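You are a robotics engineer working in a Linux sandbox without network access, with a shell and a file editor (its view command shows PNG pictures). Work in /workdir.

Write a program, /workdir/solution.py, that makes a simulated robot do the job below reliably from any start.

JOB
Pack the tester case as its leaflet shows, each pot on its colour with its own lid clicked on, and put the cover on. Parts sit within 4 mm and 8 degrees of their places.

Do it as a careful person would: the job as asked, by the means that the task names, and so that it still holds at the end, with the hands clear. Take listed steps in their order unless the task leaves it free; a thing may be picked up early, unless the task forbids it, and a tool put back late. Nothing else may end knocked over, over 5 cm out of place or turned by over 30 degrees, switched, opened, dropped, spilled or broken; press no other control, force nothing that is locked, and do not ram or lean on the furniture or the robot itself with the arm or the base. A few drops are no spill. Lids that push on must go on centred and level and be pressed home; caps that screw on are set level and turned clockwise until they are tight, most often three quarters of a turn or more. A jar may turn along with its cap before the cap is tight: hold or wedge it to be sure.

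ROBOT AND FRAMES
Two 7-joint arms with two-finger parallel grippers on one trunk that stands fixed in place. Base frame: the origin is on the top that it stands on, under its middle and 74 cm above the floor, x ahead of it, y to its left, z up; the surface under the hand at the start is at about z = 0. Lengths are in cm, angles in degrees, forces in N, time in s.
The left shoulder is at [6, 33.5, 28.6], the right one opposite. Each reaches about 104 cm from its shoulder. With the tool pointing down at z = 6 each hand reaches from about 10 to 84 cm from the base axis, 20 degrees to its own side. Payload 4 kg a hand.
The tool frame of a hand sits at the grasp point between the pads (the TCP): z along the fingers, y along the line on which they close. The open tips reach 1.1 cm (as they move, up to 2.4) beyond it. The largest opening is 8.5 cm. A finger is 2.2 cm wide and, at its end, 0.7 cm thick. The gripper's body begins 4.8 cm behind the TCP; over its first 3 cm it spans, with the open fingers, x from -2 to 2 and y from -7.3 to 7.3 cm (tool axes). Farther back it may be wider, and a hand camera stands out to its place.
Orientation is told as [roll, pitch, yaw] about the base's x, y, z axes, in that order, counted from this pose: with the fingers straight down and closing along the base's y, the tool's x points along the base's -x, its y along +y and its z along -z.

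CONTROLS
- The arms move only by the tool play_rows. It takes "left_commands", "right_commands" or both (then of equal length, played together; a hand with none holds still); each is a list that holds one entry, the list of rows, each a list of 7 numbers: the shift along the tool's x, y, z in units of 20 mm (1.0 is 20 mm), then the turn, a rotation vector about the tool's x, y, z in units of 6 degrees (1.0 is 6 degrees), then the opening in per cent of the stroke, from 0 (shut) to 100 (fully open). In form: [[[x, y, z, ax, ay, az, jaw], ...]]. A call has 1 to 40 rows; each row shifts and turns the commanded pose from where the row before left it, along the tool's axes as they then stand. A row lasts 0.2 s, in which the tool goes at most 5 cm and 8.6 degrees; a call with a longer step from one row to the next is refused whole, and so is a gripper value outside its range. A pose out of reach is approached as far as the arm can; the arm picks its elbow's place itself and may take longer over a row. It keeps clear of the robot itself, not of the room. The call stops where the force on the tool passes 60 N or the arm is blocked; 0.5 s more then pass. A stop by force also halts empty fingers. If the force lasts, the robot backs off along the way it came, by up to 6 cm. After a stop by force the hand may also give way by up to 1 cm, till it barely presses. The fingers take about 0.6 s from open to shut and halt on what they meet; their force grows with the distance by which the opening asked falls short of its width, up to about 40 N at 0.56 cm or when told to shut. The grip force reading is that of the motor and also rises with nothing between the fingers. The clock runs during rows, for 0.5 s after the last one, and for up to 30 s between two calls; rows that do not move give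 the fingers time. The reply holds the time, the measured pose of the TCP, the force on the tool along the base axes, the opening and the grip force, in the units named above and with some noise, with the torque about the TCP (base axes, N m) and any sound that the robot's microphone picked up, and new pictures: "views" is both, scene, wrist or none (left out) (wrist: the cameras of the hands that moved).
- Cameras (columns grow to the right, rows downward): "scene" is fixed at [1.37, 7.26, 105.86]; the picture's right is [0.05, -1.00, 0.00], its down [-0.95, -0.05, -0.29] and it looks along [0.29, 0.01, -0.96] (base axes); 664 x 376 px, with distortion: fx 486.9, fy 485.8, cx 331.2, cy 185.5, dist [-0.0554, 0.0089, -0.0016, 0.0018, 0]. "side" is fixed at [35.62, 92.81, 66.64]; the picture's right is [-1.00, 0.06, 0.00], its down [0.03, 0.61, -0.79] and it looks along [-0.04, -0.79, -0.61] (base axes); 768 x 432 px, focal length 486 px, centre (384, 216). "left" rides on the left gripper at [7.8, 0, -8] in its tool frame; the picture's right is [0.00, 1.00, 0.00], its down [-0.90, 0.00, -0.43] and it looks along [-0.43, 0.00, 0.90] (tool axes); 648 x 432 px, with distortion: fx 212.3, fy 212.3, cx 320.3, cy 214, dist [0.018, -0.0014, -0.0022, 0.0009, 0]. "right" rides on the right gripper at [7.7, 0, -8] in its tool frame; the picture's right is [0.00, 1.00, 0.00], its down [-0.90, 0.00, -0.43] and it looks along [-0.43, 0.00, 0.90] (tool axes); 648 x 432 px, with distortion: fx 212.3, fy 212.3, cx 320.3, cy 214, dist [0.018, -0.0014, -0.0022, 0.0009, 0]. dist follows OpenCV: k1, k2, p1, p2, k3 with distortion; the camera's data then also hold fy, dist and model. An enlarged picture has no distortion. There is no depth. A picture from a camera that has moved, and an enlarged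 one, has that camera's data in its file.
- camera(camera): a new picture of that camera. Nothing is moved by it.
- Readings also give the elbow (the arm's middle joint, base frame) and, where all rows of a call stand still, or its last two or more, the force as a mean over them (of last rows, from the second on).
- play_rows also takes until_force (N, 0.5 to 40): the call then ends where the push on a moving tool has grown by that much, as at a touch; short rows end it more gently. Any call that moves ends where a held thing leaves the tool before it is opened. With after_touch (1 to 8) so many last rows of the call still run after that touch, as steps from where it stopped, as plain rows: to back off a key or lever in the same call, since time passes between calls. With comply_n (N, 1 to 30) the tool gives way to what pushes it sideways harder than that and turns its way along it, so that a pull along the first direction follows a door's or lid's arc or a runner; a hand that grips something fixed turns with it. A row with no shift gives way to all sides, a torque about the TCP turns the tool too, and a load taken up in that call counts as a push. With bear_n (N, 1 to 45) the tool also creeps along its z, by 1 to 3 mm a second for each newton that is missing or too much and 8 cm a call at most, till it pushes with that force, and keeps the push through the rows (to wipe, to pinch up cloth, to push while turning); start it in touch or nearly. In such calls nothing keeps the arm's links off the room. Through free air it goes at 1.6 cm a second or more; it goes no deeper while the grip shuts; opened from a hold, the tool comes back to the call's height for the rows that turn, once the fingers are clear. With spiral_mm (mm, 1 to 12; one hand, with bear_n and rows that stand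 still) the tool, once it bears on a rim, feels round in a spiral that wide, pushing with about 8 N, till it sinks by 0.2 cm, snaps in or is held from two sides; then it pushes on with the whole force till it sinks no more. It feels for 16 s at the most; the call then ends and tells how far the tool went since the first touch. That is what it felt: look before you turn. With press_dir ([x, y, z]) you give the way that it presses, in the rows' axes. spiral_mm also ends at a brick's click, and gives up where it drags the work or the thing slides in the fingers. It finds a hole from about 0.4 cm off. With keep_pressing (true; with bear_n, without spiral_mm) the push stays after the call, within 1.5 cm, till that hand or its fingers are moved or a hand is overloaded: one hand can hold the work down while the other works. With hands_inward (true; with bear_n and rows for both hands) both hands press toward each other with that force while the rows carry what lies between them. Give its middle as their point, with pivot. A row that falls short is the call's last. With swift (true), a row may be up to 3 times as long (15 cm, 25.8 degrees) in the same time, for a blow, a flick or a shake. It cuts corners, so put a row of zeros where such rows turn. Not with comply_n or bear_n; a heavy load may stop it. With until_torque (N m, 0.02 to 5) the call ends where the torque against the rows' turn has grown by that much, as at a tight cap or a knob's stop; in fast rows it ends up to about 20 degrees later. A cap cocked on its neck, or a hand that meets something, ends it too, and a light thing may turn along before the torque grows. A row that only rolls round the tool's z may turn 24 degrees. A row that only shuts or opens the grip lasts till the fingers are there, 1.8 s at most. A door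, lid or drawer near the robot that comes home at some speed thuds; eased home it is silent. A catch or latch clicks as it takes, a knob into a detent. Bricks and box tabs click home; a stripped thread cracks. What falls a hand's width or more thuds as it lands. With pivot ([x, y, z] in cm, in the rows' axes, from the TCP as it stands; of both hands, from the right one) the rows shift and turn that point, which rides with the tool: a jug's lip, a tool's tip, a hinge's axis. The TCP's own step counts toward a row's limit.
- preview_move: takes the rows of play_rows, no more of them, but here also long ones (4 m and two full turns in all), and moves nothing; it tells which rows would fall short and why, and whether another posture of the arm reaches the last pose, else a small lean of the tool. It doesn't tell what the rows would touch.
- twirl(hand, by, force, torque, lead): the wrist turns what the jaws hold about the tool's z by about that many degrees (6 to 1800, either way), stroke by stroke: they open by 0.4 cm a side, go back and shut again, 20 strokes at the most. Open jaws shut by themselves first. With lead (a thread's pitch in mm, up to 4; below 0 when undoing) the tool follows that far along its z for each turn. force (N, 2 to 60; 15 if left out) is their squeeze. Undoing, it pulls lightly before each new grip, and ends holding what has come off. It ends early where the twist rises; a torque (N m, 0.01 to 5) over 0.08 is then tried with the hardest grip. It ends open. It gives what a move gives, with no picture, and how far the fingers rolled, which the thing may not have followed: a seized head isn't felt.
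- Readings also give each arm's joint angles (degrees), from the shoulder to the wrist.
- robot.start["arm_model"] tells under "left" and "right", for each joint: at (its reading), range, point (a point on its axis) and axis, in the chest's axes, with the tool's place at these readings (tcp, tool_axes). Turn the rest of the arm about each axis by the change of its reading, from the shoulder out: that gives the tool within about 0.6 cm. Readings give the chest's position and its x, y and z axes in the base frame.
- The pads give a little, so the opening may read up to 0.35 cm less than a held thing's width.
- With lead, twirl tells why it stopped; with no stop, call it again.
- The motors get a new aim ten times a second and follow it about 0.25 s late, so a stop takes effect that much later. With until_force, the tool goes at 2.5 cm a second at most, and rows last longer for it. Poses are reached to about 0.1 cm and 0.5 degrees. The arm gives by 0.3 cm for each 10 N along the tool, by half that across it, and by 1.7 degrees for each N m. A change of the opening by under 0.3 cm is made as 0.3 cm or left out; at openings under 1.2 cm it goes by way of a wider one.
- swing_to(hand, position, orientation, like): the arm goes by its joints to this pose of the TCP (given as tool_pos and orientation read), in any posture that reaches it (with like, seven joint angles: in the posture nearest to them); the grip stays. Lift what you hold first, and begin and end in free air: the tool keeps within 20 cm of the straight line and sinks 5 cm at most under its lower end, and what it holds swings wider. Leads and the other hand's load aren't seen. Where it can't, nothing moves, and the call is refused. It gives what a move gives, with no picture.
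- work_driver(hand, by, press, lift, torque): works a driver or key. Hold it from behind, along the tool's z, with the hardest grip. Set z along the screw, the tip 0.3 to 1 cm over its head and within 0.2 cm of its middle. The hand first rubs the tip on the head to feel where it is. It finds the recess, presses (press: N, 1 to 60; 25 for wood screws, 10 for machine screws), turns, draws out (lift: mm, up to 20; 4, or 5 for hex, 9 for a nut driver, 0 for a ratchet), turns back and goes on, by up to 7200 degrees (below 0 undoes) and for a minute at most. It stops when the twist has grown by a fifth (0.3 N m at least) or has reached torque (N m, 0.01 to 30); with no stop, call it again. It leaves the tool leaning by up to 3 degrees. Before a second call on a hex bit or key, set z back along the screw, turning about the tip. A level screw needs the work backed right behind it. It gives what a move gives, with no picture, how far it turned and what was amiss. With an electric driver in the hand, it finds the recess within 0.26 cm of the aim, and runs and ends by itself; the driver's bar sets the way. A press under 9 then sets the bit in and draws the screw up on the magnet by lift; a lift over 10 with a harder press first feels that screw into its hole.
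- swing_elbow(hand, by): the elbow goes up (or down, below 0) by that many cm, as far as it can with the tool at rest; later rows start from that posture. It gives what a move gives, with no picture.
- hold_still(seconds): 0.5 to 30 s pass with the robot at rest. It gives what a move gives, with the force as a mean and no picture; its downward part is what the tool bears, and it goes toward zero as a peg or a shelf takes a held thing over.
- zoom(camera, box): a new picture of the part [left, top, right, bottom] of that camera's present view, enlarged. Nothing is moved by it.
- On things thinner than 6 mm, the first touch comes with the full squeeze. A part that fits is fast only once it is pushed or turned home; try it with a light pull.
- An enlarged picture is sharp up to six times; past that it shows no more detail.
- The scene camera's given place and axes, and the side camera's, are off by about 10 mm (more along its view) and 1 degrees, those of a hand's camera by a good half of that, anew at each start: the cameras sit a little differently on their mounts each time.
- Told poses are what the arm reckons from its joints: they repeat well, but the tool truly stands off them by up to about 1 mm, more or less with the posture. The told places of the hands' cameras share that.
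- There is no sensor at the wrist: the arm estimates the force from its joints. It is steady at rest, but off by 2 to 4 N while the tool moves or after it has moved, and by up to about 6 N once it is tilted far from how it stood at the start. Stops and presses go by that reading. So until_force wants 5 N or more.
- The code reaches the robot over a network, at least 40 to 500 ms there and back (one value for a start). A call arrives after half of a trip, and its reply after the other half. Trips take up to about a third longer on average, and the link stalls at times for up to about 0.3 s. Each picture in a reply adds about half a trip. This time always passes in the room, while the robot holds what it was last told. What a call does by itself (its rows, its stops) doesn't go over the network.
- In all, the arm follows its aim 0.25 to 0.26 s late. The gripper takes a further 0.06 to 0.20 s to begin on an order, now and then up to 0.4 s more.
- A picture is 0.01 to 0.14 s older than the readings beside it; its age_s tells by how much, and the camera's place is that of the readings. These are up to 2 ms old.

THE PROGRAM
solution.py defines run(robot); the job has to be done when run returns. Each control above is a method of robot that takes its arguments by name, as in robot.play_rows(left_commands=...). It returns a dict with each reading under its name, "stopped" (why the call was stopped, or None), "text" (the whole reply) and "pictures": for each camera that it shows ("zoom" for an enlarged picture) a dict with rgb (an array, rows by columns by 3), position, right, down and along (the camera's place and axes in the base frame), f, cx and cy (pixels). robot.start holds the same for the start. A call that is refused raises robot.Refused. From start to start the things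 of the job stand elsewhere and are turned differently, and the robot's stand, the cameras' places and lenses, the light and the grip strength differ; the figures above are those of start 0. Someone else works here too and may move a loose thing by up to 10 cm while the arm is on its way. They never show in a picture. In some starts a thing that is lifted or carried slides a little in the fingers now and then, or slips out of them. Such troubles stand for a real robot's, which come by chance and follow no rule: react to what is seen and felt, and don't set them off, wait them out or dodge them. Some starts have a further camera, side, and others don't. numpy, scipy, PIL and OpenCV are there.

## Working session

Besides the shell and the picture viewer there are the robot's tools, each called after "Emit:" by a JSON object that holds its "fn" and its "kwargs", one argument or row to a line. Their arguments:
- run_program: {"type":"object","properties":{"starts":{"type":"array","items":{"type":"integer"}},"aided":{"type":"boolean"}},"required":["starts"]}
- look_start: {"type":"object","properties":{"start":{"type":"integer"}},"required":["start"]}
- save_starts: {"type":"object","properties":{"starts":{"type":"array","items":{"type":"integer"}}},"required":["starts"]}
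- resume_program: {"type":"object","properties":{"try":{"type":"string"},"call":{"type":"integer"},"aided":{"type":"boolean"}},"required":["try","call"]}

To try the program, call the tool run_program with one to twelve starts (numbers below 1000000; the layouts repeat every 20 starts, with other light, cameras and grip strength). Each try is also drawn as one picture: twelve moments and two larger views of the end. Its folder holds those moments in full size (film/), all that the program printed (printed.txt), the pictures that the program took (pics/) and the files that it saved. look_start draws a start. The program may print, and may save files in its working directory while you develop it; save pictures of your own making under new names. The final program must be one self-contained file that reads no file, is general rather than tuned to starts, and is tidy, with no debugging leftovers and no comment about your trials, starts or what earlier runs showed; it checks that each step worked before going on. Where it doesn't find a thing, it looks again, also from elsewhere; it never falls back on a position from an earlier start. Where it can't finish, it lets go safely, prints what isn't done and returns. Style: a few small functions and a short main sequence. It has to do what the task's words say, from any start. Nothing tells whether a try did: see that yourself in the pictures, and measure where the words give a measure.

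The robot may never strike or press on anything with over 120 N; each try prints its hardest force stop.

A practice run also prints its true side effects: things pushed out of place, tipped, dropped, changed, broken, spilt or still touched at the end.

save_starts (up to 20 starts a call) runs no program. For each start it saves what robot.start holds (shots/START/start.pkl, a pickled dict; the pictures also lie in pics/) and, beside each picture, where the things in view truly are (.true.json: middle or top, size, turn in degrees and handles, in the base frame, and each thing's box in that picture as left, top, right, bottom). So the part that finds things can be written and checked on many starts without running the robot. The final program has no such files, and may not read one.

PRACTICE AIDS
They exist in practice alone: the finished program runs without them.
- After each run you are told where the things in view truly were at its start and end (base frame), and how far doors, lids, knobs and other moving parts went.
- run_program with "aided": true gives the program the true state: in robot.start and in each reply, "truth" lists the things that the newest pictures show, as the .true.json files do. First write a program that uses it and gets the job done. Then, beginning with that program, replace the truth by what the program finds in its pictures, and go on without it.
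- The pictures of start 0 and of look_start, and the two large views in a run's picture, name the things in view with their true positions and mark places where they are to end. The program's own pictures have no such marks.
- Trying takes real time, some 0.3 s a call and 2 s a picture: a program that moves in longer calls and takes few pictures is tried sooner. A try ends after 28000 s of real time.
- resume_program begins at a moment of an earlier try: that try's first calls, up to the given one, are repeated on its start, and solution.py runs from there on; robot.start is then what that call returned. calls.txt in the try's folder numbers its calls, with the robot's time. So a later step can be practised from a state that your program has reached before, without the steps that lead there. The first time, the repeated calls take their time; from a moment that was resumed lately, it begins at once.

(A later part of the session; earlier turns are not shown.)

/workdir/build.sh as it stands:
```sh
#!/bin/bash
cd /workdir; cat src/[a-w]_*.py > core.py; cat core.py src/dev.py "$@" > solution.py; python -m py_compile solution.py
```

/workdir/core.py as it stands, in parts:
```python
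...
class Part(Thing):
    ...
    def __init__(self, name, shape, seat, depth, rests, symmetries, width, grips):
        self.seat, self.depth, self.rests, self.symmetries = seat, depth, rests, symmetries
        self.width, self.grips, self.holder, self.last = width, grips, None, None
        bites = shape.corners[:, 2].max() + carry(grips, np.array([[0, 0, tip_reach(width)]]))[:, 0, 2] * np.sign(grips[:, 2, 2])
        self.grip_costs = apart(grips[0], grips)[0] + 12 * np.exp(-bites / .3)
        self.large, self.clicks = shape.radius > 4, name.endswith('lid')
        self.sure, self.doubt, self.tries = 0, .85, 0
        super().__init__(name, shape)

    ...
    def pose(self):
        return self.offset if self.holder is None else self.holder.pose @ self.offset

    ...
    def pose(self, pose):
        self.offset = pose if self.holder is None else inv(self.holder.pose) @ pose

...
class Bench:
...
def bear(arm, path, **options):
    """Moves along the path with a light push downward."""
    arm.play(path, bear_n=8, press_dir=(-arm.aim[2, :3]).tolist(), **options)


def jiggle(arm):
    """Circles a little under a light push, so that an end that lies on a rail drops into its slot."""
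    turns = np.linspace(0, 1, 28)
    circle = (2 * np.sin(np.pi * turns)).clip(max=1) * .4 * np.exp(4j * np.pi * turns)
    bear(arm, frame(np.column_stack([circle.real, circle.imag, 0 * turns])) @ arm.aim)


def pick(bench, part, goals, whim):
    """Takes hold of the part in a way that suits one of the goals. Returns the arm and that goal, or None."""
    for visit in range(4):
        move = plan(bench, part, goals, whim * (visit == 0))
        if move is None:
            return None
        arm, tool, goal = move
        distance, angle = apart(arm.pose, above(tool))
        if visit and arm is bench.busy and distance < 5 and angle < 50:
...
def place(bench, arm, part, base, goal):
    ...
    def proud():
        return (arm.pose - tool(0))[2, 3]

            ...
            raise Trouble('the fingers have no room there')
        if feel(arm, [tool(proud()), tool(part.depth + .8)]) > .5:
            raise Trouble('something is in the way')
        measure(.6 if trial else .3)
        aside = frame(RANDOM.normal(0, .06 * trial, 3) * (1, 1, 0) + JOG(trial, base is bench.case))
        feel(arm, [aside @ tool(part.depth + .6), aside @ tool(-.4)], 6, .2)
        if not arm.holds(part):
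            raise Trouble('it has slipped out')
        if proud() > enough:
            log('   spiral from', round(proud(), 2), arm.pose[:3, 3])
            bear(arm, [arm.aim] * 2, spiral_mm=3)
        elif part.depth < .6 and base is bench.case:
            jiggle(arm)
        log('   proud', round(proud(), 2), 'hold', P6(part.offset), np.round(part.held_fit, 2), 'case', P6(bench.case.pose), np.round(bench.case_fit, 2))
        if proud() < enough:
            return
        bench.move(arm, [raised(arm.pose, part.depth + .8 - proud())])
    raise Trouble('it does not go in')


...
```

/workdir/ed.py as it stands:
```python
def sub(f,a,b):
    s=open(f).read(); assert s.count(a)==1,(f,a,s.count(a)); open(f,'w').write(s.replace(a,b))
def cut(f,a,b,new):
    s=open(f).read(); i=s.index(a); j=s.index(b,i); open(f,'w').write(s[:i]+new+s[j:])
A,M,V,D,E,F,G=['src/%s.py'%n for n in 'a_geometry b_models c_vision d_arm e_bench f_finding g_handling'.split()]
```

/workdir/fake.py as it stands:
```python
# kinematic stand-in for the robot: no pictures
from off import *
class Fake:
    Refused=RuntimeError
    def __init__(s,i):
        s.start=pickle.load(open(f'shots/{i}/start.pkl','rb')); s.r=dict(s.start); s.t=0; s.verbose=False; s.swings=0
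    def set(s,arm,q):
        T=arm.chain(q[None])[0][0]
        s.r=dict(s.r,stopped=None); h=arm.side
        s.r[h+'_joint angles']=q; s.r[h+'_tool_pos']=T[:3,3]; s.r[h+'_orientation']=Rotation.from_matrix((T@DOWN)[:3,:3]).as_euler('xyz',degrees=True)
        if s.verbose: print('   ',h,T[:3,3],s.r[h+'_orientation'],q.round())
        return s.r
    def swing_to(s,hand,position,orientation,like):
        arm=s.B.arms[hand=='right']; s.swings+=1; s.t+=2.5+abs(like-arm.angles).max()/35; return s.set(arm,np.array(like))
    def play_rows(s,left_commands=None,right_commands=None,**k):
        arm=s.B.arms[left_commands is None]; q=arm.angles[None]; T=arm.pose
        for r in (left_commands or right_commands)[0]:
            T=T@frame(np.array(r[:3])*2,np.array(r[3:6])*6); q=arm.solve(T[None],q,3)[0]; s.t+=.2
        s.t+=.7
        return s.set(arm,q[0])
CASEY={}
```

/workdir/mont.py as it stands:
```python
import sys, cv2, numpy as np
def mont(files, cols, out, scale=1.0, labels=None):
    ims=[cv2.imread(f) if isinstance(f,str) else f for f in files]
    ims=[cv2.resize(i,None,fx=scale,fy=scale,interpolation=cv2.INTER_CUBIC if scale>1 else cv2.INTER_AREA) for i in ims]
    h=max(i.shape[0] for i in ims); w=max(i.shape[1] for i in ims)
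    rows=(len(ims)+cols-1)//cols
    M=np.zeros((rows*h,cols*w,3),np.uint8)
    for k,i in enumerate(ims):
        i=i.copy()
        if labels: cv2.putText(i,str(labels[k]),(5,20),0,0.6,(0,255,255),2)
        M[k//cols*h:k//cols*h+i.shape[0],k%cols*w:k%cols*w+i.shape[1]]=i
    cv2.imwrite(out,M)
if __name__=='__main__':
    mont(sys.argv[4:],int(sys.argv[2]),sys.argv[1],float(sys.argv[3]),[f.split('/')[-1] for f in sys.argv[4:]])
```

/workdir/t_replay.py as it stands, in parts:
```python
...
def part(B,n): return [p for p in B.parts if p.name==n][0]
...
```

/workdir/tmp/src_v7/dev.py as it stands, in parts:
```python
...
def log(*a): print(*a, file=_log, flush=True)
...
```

```bash
cd /workdir && for s in 0 37; do grep -B1 -A1 "   text" runs/027_start$s/log.txt | grep -v "^--" | sed -E 's/ +/ /g' | cut -c1-230 | sed -E 's/hold .*//' | head -36; done
```

```text
 [160] 422.1 play_ l n=2 {'bear_n': 8} [23.41, 19.51, 6.3] [-0.3, -25.9, 90.4] F [6.3, 0.9, 8.3] gap 1.22 
 text time_s: 422.1 / left_tool_pos: [23.41, 19.51, 6.3] / left_orientation: [-0.3, -25.9, 90.4] / left_wrist_force: [6.3, 0.9, 8.3] / left_mean force: [-1.28, -1.14, 8.49] / left_wrist_torque: [0.15, -0.23, 0.07] / left_finger_ga
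 proud -0.16 
 [331] 849.9 play_ l n=2 {'bear_n': 8} [23.06, 20.07, 6.3] [-0.4, -13.6, 88.7] F [-4.7, 5.1, 7.9] gap 1.22 
 text time_s: 849.9 / left_tool_pos: [23.06, 20.07, 6.3] / left_orientation: [-0.4, -13.6, 88.7] / left_wrist_force: [-4.7, 5.1, 7.9] / left_mean force: [-2.45, -1.07, 8.1] / left_wrist_torque: [0.09, -0.46, -0.32] / left_finger_g
 proud -0.28 
 [388] 977.0 play_ l n=2 {'bear_n': 8} [23.08, 20.12, 6.25] [0.2, -11.0, 87.4] F [-6.0, -0.3, 10.9] gap 1.22 
 text time_s: 977.0 / left_tool_pos: [23.08, 20.12, 6.25] / left_orientation: [0.2, -11.0, 87.4] / left_wrist_force: [-6.0, -0.3, 10.9] / left_mean force: [-2.45, 0.0, 8.05] / left_wrist_torque: [0.02, -0.29, -0.44] / left_finger_
 proud -0.15 
 [407] 1028.2 play_ l n=2 {'bear_n': 8} [26.65, 13.16, 6.16] [-0.3, 0.4, 87.2] F [-7.5, -0.8, 8.5] gap 3.01 
 text time_s: 1028.2 / left_tool_pos: [26.65, 13.16, 6.16] / left_orientation: [-0.3, 0.4, 87.2] / left_wrist_force: [-7.5, -0.8, 8.5] / left_mean force: [-2.66, -0.18, 7.26] / left_wrist_torque: [-0.27, -0.37, -0.31] / left_finge
 proud 0.04 
 [165] 345.5 play_ l n=2 {'bear_n': 8} [24.21, 21.15, 6.25] [0.7, -12.6, 90.3] F [-6.5, 3.7, 8.4] gap 1.19 
 text time_s: 345.5 / left_tool_pos: [24.21, 21.15, 6.25] / left_orientation: [0.7, -12.6, 90.3] / left_wrist_force: [-6.5, 3.7, 8.4] / left_mean force: [-0.22, -0.91, 7.8] / left_wrist_torque: [0.08, -0.26, -0.17] / left_finger_g
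 proud -0.33 
 [279] 565.6 play_ l n=2 {'bear_n': 8} [24.43, 21.42, 6.24] [0.5, -10.8, 90.1] F [-5.0, 0.3, 7.8] gap 1.19 
 text time_s: 565.6 / left_tool_pos: [24.43, 21.42, 6.24] / left_orientation: [0.5, -10.8, 90.1] / left_wrist_force: [-5.0, 0.3, 7.8] / left_mean force: [0.1, -1.4, 7.22] / left_wrist_torque: [0.12, -0.09, -0.24] / left_finger_gap
 proud -0.34 
 [298] 606.3 play_ l n=2 {'bear_n': 8} [28.42, 13.65, 6.4] [0.5, 1.0, 90.5] F [5.3, -2.3, 6.2] gap 3.0 
 text time_s: 606.3 / left_tool_pos: [28.42, 13.65, 6.4] / left_orientation: [0.5, 1.0, 90.5] / left_wrist_force: [5.3, -2.3, 6.2] / left_mean force: [0.33, -1.49, 7.24] / left_wrist_torque: [0.27, -0.05, 0.23] / left_finger_gap: 
 proud -0.09 
 [336] 666.0 play_ l n=2 {'bear_n': 8} [23.97, 20.79, 6.16] [-0.2, -15.3, 91.7] F [0.4, -2.8, -2.2] gap 1.19 stopped in row 2 (left hand): it sank and bears again, or is held from two sides; the commanded pose is now the measured 
 text time_s: 666.0 / left_tool_pos: [23.97, 20.79, 6.16] / left_orientation: [-0.2, -15.3, 91.7] / left_wrist_force: [0.4, -2.8, -2.2] / left_mean force: [1.24, -1.67, 6.34] / left_wrist_torque: [0.28, 0.01, 0.23] / left_finger_g
 proud -0.26 
 [393] 764.7 play_ l n=2 {'bear_n': 8} [24.38, 20.42, 6.33] [0.0, -12.4, 90.9] F [1.1, 3.9, 6.7] gap 1.19 
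 text time_s: 764.7 / left_tool_pos: [24.38, 20.42, 6.33] / left_orientation: [0.0, -12.4, 90.9] / left_wrist_force: [1.1, 3.9, 6.7] / left_mean force: [-0.08, -1.92, 7.04] / left_wrist_torque: [0.34, -0.09, 0.08] / left_finger_ga
 proud -0.33 
 [412] 805.8 play_ l n=2 {'bear_n': 8} [28.25, 13.53, 6.39] [-0.6, 0.5, 90.8] F [-0.9, -0.9, 5.7] gap 3.0 
 text time_s: 805.8 / left_tool_pos: [28.25, 13.53, 6.39] / left_orientation: [-0.6, 0.5, 90.8] / left_wrist_force: [-0.9, -0.9, 5.7] / left_mean force: [-0.42, -1.57, 7.21] / left_wrist_torque: [0.28, 0.07, -0.06] / left_finger_g
 proud -0.05 
```

```bash
cd /workdir && python - <<'E'
from ed import *
cut(G,'def jiggle(arm)','def pick(bench','')
cut(G,"        if proud() > enough:\n            log('   spiral","        log('   proud'","""        if proud() > enough or base is bench.case and part.slotted:
            log('   spiral from', round(proud(), 2), arm.pose[:3, 3])
            bear(arm, [arm.aim] * 2, spiral_mm=4)
""")
sub(M,"self.large, self.clicks = shape.radius > 4, name.endswith('lid')","self.large, self.clicks, self.slotted = shape.radius > 4, name.endswith('lid'), depth < .6")
E
./build.sh; export OMP_NUM_THREADS=1 OPENBLAS_NUM_THREADS=1; (timeout 560 python t_drops.py > tmp/drops.out 2>&1 &) ; cat t_survey.py | head -40; timeout 540 python t_survey.py > tmp/survey.out 2>&1; tail -30 tmp/survey.out
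```

```text
# replays the start-up of recorded runs: calibration, board, look
from t_replay import *
from t_find import tname
import core
def startviews(d,B):
    vs=[]
    for f in sorted(glob.glob('runs/%s/view*.pkl'%d)):
        r=pickle.load(open(f,'rb'))
        if r['tag']!='start': break
        v=load(f); v.arm=B.arms[v.side=='right']; vs.append(v)
    return vs
def replay(d):
    i=int(d.split('start')[1]); F=Fake(i%20); B=F.B=Bench(F); vs=startviews(d,B)[2:]
    t=time.time(); assert B.find_case(vs[:1]); B.board.pose=B.room.pose=frame(B.case.pose[:3,3]*(1,1,0)+(5.5,0,0))
    pairs=[(a,b) for a,b in zip(vs,vs[1:]) if a.f<213<b.f and norm(a.rec['pose']-b.rec['pose'])<.1]
    views=[v for p in pairs for v in p]; close=[v for v in vs[1:] if v not in views]
    B.calibrate(views[::2]+close); B.find_board(views[::2]); t1=time.time()-t
    return B,views,i,t1
def report(B,i):
    out=[]
    for t in truth(i%20):
        c=np.array(t['centre']); ps=[p for p in B.known() if p.name==tname(t['name'])]
        if not ps: out.append(f"MISSING {t['name']}"); continue
        p=min(ps,key=lambda p:norm(p.pose[:3,3]-c)); e=norm(p.pose[:3,3]-c); tl=tilt(p.pose); tl=min(tl,180-tl) if 'brush' in p.name else tl
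        if e>.25 or abs(tl-t['tilt'])>5 or p.sure<1.1: out.append(f"{p.name} e{e:.2f} tilt {tl:.0f}/{t['tilt']} sure {p.sure:.2f}")
    return out
if __name__=='__main__':
    for d in sys.argv[1:]:
        B,views,i,t1=replay(d); t=time.time(); look(B,views)
        print(d,'t %.0f %.0f'%(t1,time.time()-t),'case',P6(B.case.pose)[[0,1,5]],report(B,i),[p.name for p in B.parts if p.pose is None],flush=True)
```

```bash
cd /workdir && export OMP_NUM_THREADS=1 OPENBLAS_NUM_THREADS=1; sed -i 's/t=time.time(); assert B.find_case(vs\[:1\])/t=time.time(); assert B.find_case(vs[:1])/; s/    B.calibrate(views\[::2\]+close); B.find_board/    [B.calibrate(views[::2]+close) for _ in range(3)]; B.find_board/' t_survey.py; cat t_replay.py | head -40; timeout 560 python t_survey.py runs/020_* runs/027_* > tmp/survey.out 2>&1; cat tmp/survey.out; tail -5 tmp/drops.out
```

```text
from fake import *
import time,sys
from mont import mont
def restore(v,i):
    F=Fake(i%20); B=F.B=Bench(F); b=v.rec['belief']; B.case.pose=b['case']; B.board.pose=B.room.pose=b['board']
    for a in B.arms:
        if a.side==v.side: a.pose=v.rec['pose']; a.gap=v.rec['gap']; B.busy=a
    for p,(pose,h,last) in zip(B.parts,b['parts']):
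        p.pose=pose; p.last=last
        if h: p.pass_to(B.case if h=='case' else B.arms[h=='right'])
    return B
def V(d,n): return load('runs/%s/view%03d.pkl'%(d,n))
def part(B,n): return [p for p in B.parts if p.name==n][0]
def show(v,B,s=1,extra=()):
    im=img(v,s)
    for t in [B.case]+B.known(): draw(im,v,t,B.things(),s)
    for t in extra: draw(im,v,t,[t],s,(255,0,255))
    return im
def survey_views(d):
    vs=[]; 
    for f in sorted(glob.glob('runs/%s/view*.pkl'%d)):
        r=pickle.load(open(f,'rb'))
        if r['tag']!='start': nxt=f; break
        vs.append(f)
    vs=[load(f) for f in vs]
    out=[]
    for a,b in zip(vs,vs[1:]):
        if a.f<220<b.f and norm(a.told-b.told)<3 and norm(a.rec['pose']-b.rec['pose'])<.1: out+=[a,b]
    return out,load(nxt)
def grid(ims,cols=2,f='tmp/a.png'):
    ims=[cv2.resize(i,(648,432)) for i in ims]; ims+=[ims[0]*0]*(-len(ims)%cols)
    cv2.imwrite(f,np.vstack([np.hstack(ims[k:k+cols]) for k in range(0,len(ims),cols)]))
Traceback (most recent call last):
  File "/workdir/t_survey.py", line 29, in <module>
    B,views,i,t1=replay(d); t=time.time(); look(B,views)
                 ~~~~~~^^^
  File "/workdir/t_survey.py", line 14, in replay
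    t=time.time(); assert B.find_case(vs[:1]); B.board.pose=B.room.pose=frame(B.case.pose[:3,3]*(1,1,0)+(5.5,0,0))
                          ~~~~~~~~~~~^^^^^^^^
  File "/workdir/core.py", line 850, in find_case
    spots = np.vstack([view.cast(view.blobs('blue'), FOAM_TOP) for view in views]) * (1, 1, 0)
            ~~~~~~~~~^^^^^^^^^^^^^^^^^^^^^^^^^^^^^^^^^^^^^^^^^^^^^^^^^^^^^^^^^^^^^
ValueError: need at least one array to concatenate
```

```bash
cd /workdir && for d in runs/019_* runs/020_* runs/027_*; do echo -n "$d $(ls $d | grep -c pkl) $(grep -c 'start f=' $d/log.txt); "; done; echo; cat t_edge.py | head -30; head -14 runs/027_start0/log.txt | cut -c1-100; df -h . | tail -1; cat tmp/drops.out | tail -3
```

```text
runs/019_start33 291 21; runs/019_start34 240 21; runs/019_start37 238 21; runs/019_start40 404 21; runs/019_start41 223 21; runs/019_start42 218 21; runs/020_start43 149 21; runs/020_start44 134 21; runs/020_start45 134 21; runs/020_start47 134 21; runs/020_start48 138 21; runs/020_start49 298 21; runs/020_start50 131 21; runs/020_start51 134 21; runs/020_start52 135 21; runs/020_start53 5 5; runs/020_start54 119 21; runs/020_start55 125 21; runs/027_start0 139 25; runs/027_start37 139 25; 
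# replays the close looks at lids on the board's edge
from t_replay import *
import core
C=[('020_start45','red lid',(60,63,66)),('020_start47','orange lid',(62,65,68,71)),('020_start51','purple lid',(82,85,88,91)),('020_start54','red lid',(57,60))]
for d,name,ns in C:
    for n in ns:
        out=[]
        for seed in range(3):
            v=V(d,n); B=restore(v,int(d.split('start')[1])); p=part(B,name); p.doubt=1.; p.tries=int(n!=ns[0])
            for q in B.parts: q.sure=1.5
            core.RANDOM=np.random.default_rng(seed); look(B,[v])
            out.append('none' if p.pose is None else '%.2f %s %2d'%(p.sure,p.pose[:3,3],tilt(p.pose)))
        print(d[-2:],n,' | '.join(out), 'edge %.2f'%(B.board.pose[1,3]-42.5))
  view 0 start f=212
  view 1 start f=212
  view 2 start f=212
  view 3 start f=212
  view 4 start f=212
  view 5 start f=212
  [1] 10.4 swing l n=0  [31.01, 12.05, 35.09] [-0.2, 0.2, 179.9] F [0.4, 0.5, -0.2] gap 8.51  
  [2] 11.9 play_ l n=2  [31.0, 12.07, 35.19] [0.3, -0.3, 179.9] F [-0.9, 0.1, -0.4] gap 8.51  
  view 6 start f=212
  [4] 18.6 swing l n=0  [40.16, 66.12, 29.99] [0.2, 0.2, 180.0] F [-1.4, -1.3, -0.9] gap 8.51  
  [5] 20.0 play_ l n=2  [40.09, 66.08, 29.99] [-0.3, -0.3, 179.9] F [-1.0, 0.1, -0.6] gap 8.51  
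  [6] 25.1 swing r n=0  [35.93, 15.06, 15.4] [-0.1, 0.0, -18.7] F [1.2, -1.5, -1.7] gap 8.51  
  [7] 26.6 play_ r n=2  [35.93, 15.03, 15.31] [0.0, 0.1, -18.2] F [0.8, -1.4, -1.7] gap 8.51  
  view 7 start f=218
/dev/vda        252G  6.1G   76G   8% /
```

```bash
cd /workdir && export OMP_NUM_THREADS=1 OPENBLAS_NUM_THREADS=1; sed -i "s/vs=startviews(d,B)\[2:\]/vs=startviews(d,B)[2 if d<'027' else 6:]/" t_survey.py; timeout 570 python t_survey.py $(cd runs; ls -d 020_* 027_* | grep -v start53) > tmp/survey.out 2>&1; cat tmp/survey.out; tail -5 tmp/drops.out
```

```text
020_start43 t 6 141 case [31.59 10.34 -0.03] ['roller e0.19 tilt 180/0 sure 1.35', 'roller e0.14 tilt 180/0 sure 1.20', 'orange lid e0.21 tilt 15/24 sure 1.80'] []
020_start44 t 8 146 case [31.7  15.42  0.12] ['cover e0.54 tilt 3/3 sure 1.47'] []
020_start45 t 8 133 case [31.75 15.28  0.08] ['roller e0.03 tilt 180/0 sure 1.52', 'roller e0.04 tilt 180/0 sure 1.39', 'brush e0.30 tilt 8/0 sure 1.27'] []
BAD 41 189 near brush sure 1.56 err [ 0.04 -0.25  0.1 ] z 5.0 tilt 6/15 1s
MISS 42 139 far swatch book z 7.0 tilt 0
MISS 42 190 far brush z 5.3 tilt 0
MISS 42 194 near brush z 5.3 tilt 0
{'ok': 72, 'BAD': 11, 'MISS': 10, '? ': 12, '?none': 1} 556s
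```

```bash
cd /workdir && for d in runs/020_start4[3-8] runs/027*; do grep -m1 "   look" $d/log.txt; done; grep -E "^(BAD|MISS)" tmp/drops.out; cat t_drops.py; nproc; uptime
```

```text
   look 557.8s missing []
   look 543.9s missing []
   look 525.6s missing []
   look 537.1s missing []
   look 581.2s missing []
   look 83.8s missing []
   look 94.9s missing []
MISS 33 32 far orange pot z 1.8 tilt 90
MISS 33 49 near orange pot z 1.8 tilt 90
BAD 33 126 far blue pot sure 1.40 err [-0.17 -0.53 -0.7 ] z 5.1 tilt 88/90 9s
BAD 33 160 far red lid sure 1.77 err [0.25 0.28 0.6 ] z 5.2 tilt 85/122 15s
MISS 34 45 far yellow pot z 5.3 tilt 0
BAD 34 102 near green lid sure 1.82 err [-0.03  0.06  0.32] z 1.5 tilt 169/180 2s
MISS 34 155 near roller z 2.4 tilt 90
BAD 34 181 far swatch book sure 1.27 err [ 0.49  0.98 -0.7 ] z 2.3 tilt 179/31 5s
BAD 34 211 far brush sure 1.50 err [ -3.27 -10.25   1.73] z 2.7 tilt 7/14 4s
BAD 37 29 far orange pot sure 1.10 err [-0.48 -0.11 -0.81] z 5.1 tilt 93/90 11s
MISS 37 195 far roller z 2.4 tilt 91
BAD 40 270 far swatch book sure 1.28 err [-0.47  0.75 -4.  ] z 5.8 tilt 1/47 23s
MISS 40 271 near swatch book z 5.8 tilt 47
MISS 40 293 far cover z 4.7 tilt 3
BAD 40 301 far brush sure 1.35 err [-0.14 -0.14  0.21] z 1.5 tilt 89/0 13s
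BAD 41 66 far purple pot sure 1.13 err [-5.23  2.78 -4.43] z 5.7 tilt 40/18 18s
BAD 41 188 far brush sure 1.46 err [-0.18 -0.06 -0.65] z 5.0 tilt 89/15 5s
BAD 41 189 near brush sure 1.56 err [ 0.04 -0.25  0.1 ] z 5.0 tilt 6/15 1s
MISS 42 139 far swatch book z 7.0 tilt 0
MISS 42 190 far brush z 5.3 tilt 0
MISS 42 194 near brush z 5.3 tilt 0
# benchmark: first two looks after each injected drop
from t_replay import *
import re,core,multiprocessing as mp
NAMES={'cover':'case cover','brush':'mini brush','roller':'mini roller'}
def cases():
    out=[]
    for d in sorted(os.path.basename(x) for x in glob.glob('runs/0*') if 'DROPPED' in (open(x+'/log.txt').read() if os.path.exists(x+'/log.txt') else '')):
        L=open('runs/%s/log.txt'%d).read().split('\n'); name=None; vs=[]; n=0; close=False
        for l in L:
            if l.startswith('DROPPED'): name=re.match(r'DROPPED (.*) d ',l)[1]; n=0; close=False; vs=[]
            elif l.startswith('  view'): vs.append(int(l.split()[1]))
            elif l.startswith('   look') and name:
                if n==0 or close: out.append((d,name,tuple(vs[-2:] if n==0 else vs[-1:]),'near' if close else 'far'))
                if close: name=None
                n+=1; vs=[]; close=found; found=False
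            elif l.startswith('   sight') or 'no grip' in l: name=None
            if l.startswith('   found %s'%name): found=True
            elif not l.startswith('   found') and not l.startswith('   lost'): found=False
    return out
def setup(c):
    d,name,ns,kind=c; vs=[V(d,n) for n in ns]; B=restore(vs[0],int(d.split('start')[1]))
    ps=[p for p in B.parts if p.name==name and p.pose is None and p.last is not None]
    if not ps: return
    p=ps[0]; p.doubt=1.; p.tries=1
    T=[t for v in vs for t in v.rec['truth'] or [] if t['name']==NAMES.get(name,name.replace('pot','tester'))]
    others=[q.pose[:3,3] for q in B.known() if q.name==name]
    T=[t for t in T if all(norm(o-t['centre'])>1.5 for o in others)]
    for q in B.parts: q.sure=1.5
    return B,p,vs,T[0] if T else None
def one(c):
    s=setup(c)
    if s is None: return ''
    B,p,vs,t=s; t0=time.time(); core.RANDOM=np.random.default_rng(SEED); look(B,vs); dt=time.time()-t0
    head='%s %s %s %s'%(c[0][-2:],c[2][-1],c[3],c[1])
    if t is None: return ('? ' if p.pose is not None else '?none ')+head
    if p.pose is None: return 'MISS %s z %.1f tilt %d'%(head,t['centre'][2],t['tilt'])
    e=p.pose[:3,3]-t['centre']; a=tilt(p.pose); b=t['tilt']
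    if c[1] in('roller','brush'): a,b=min(a,180-a),min(b,180-b)
    ok=norm(e)<(.6 if c[3]=='far' else .4) and abs(a-b)<(12 if c[3]=='far' else 7)
    return '%s %s sure %.2f err %s z %.1f tilt %d/%d %.0fs'%('ok' if ok else 'BAD',head,p.sure,e,t['centre'][2],a,b,dt)
SEED=int(os.environ.get('SEED',0))
if __name__=='__main__':
    C=[c for c in cases() if len(sys.argv)<2 or any(w in '%s:%d %s'%(c[0][-2:],c[2][-1],c[1]) for w in sys.argv[1:])]
    t0=time.time()
    with mp.Pool(2) as P: R=P.map(one,C,1)
    for r in R:
        if r and (len(sys.argv)>1 or not r.startswith(('ok','? '))): print(r)
    print({k:sum(r.startswith(k) for r in R) for k in ('ok','BAD','MISS','? ','?none')},'%.0fs'%(time.time()-t0))
2
 12:33:06 up 12:10,  0 users,  load average: 2.31, 2.96, 1.80
```

```bash
cd /workdir && ./build.sh
```

```text
(no output)
```

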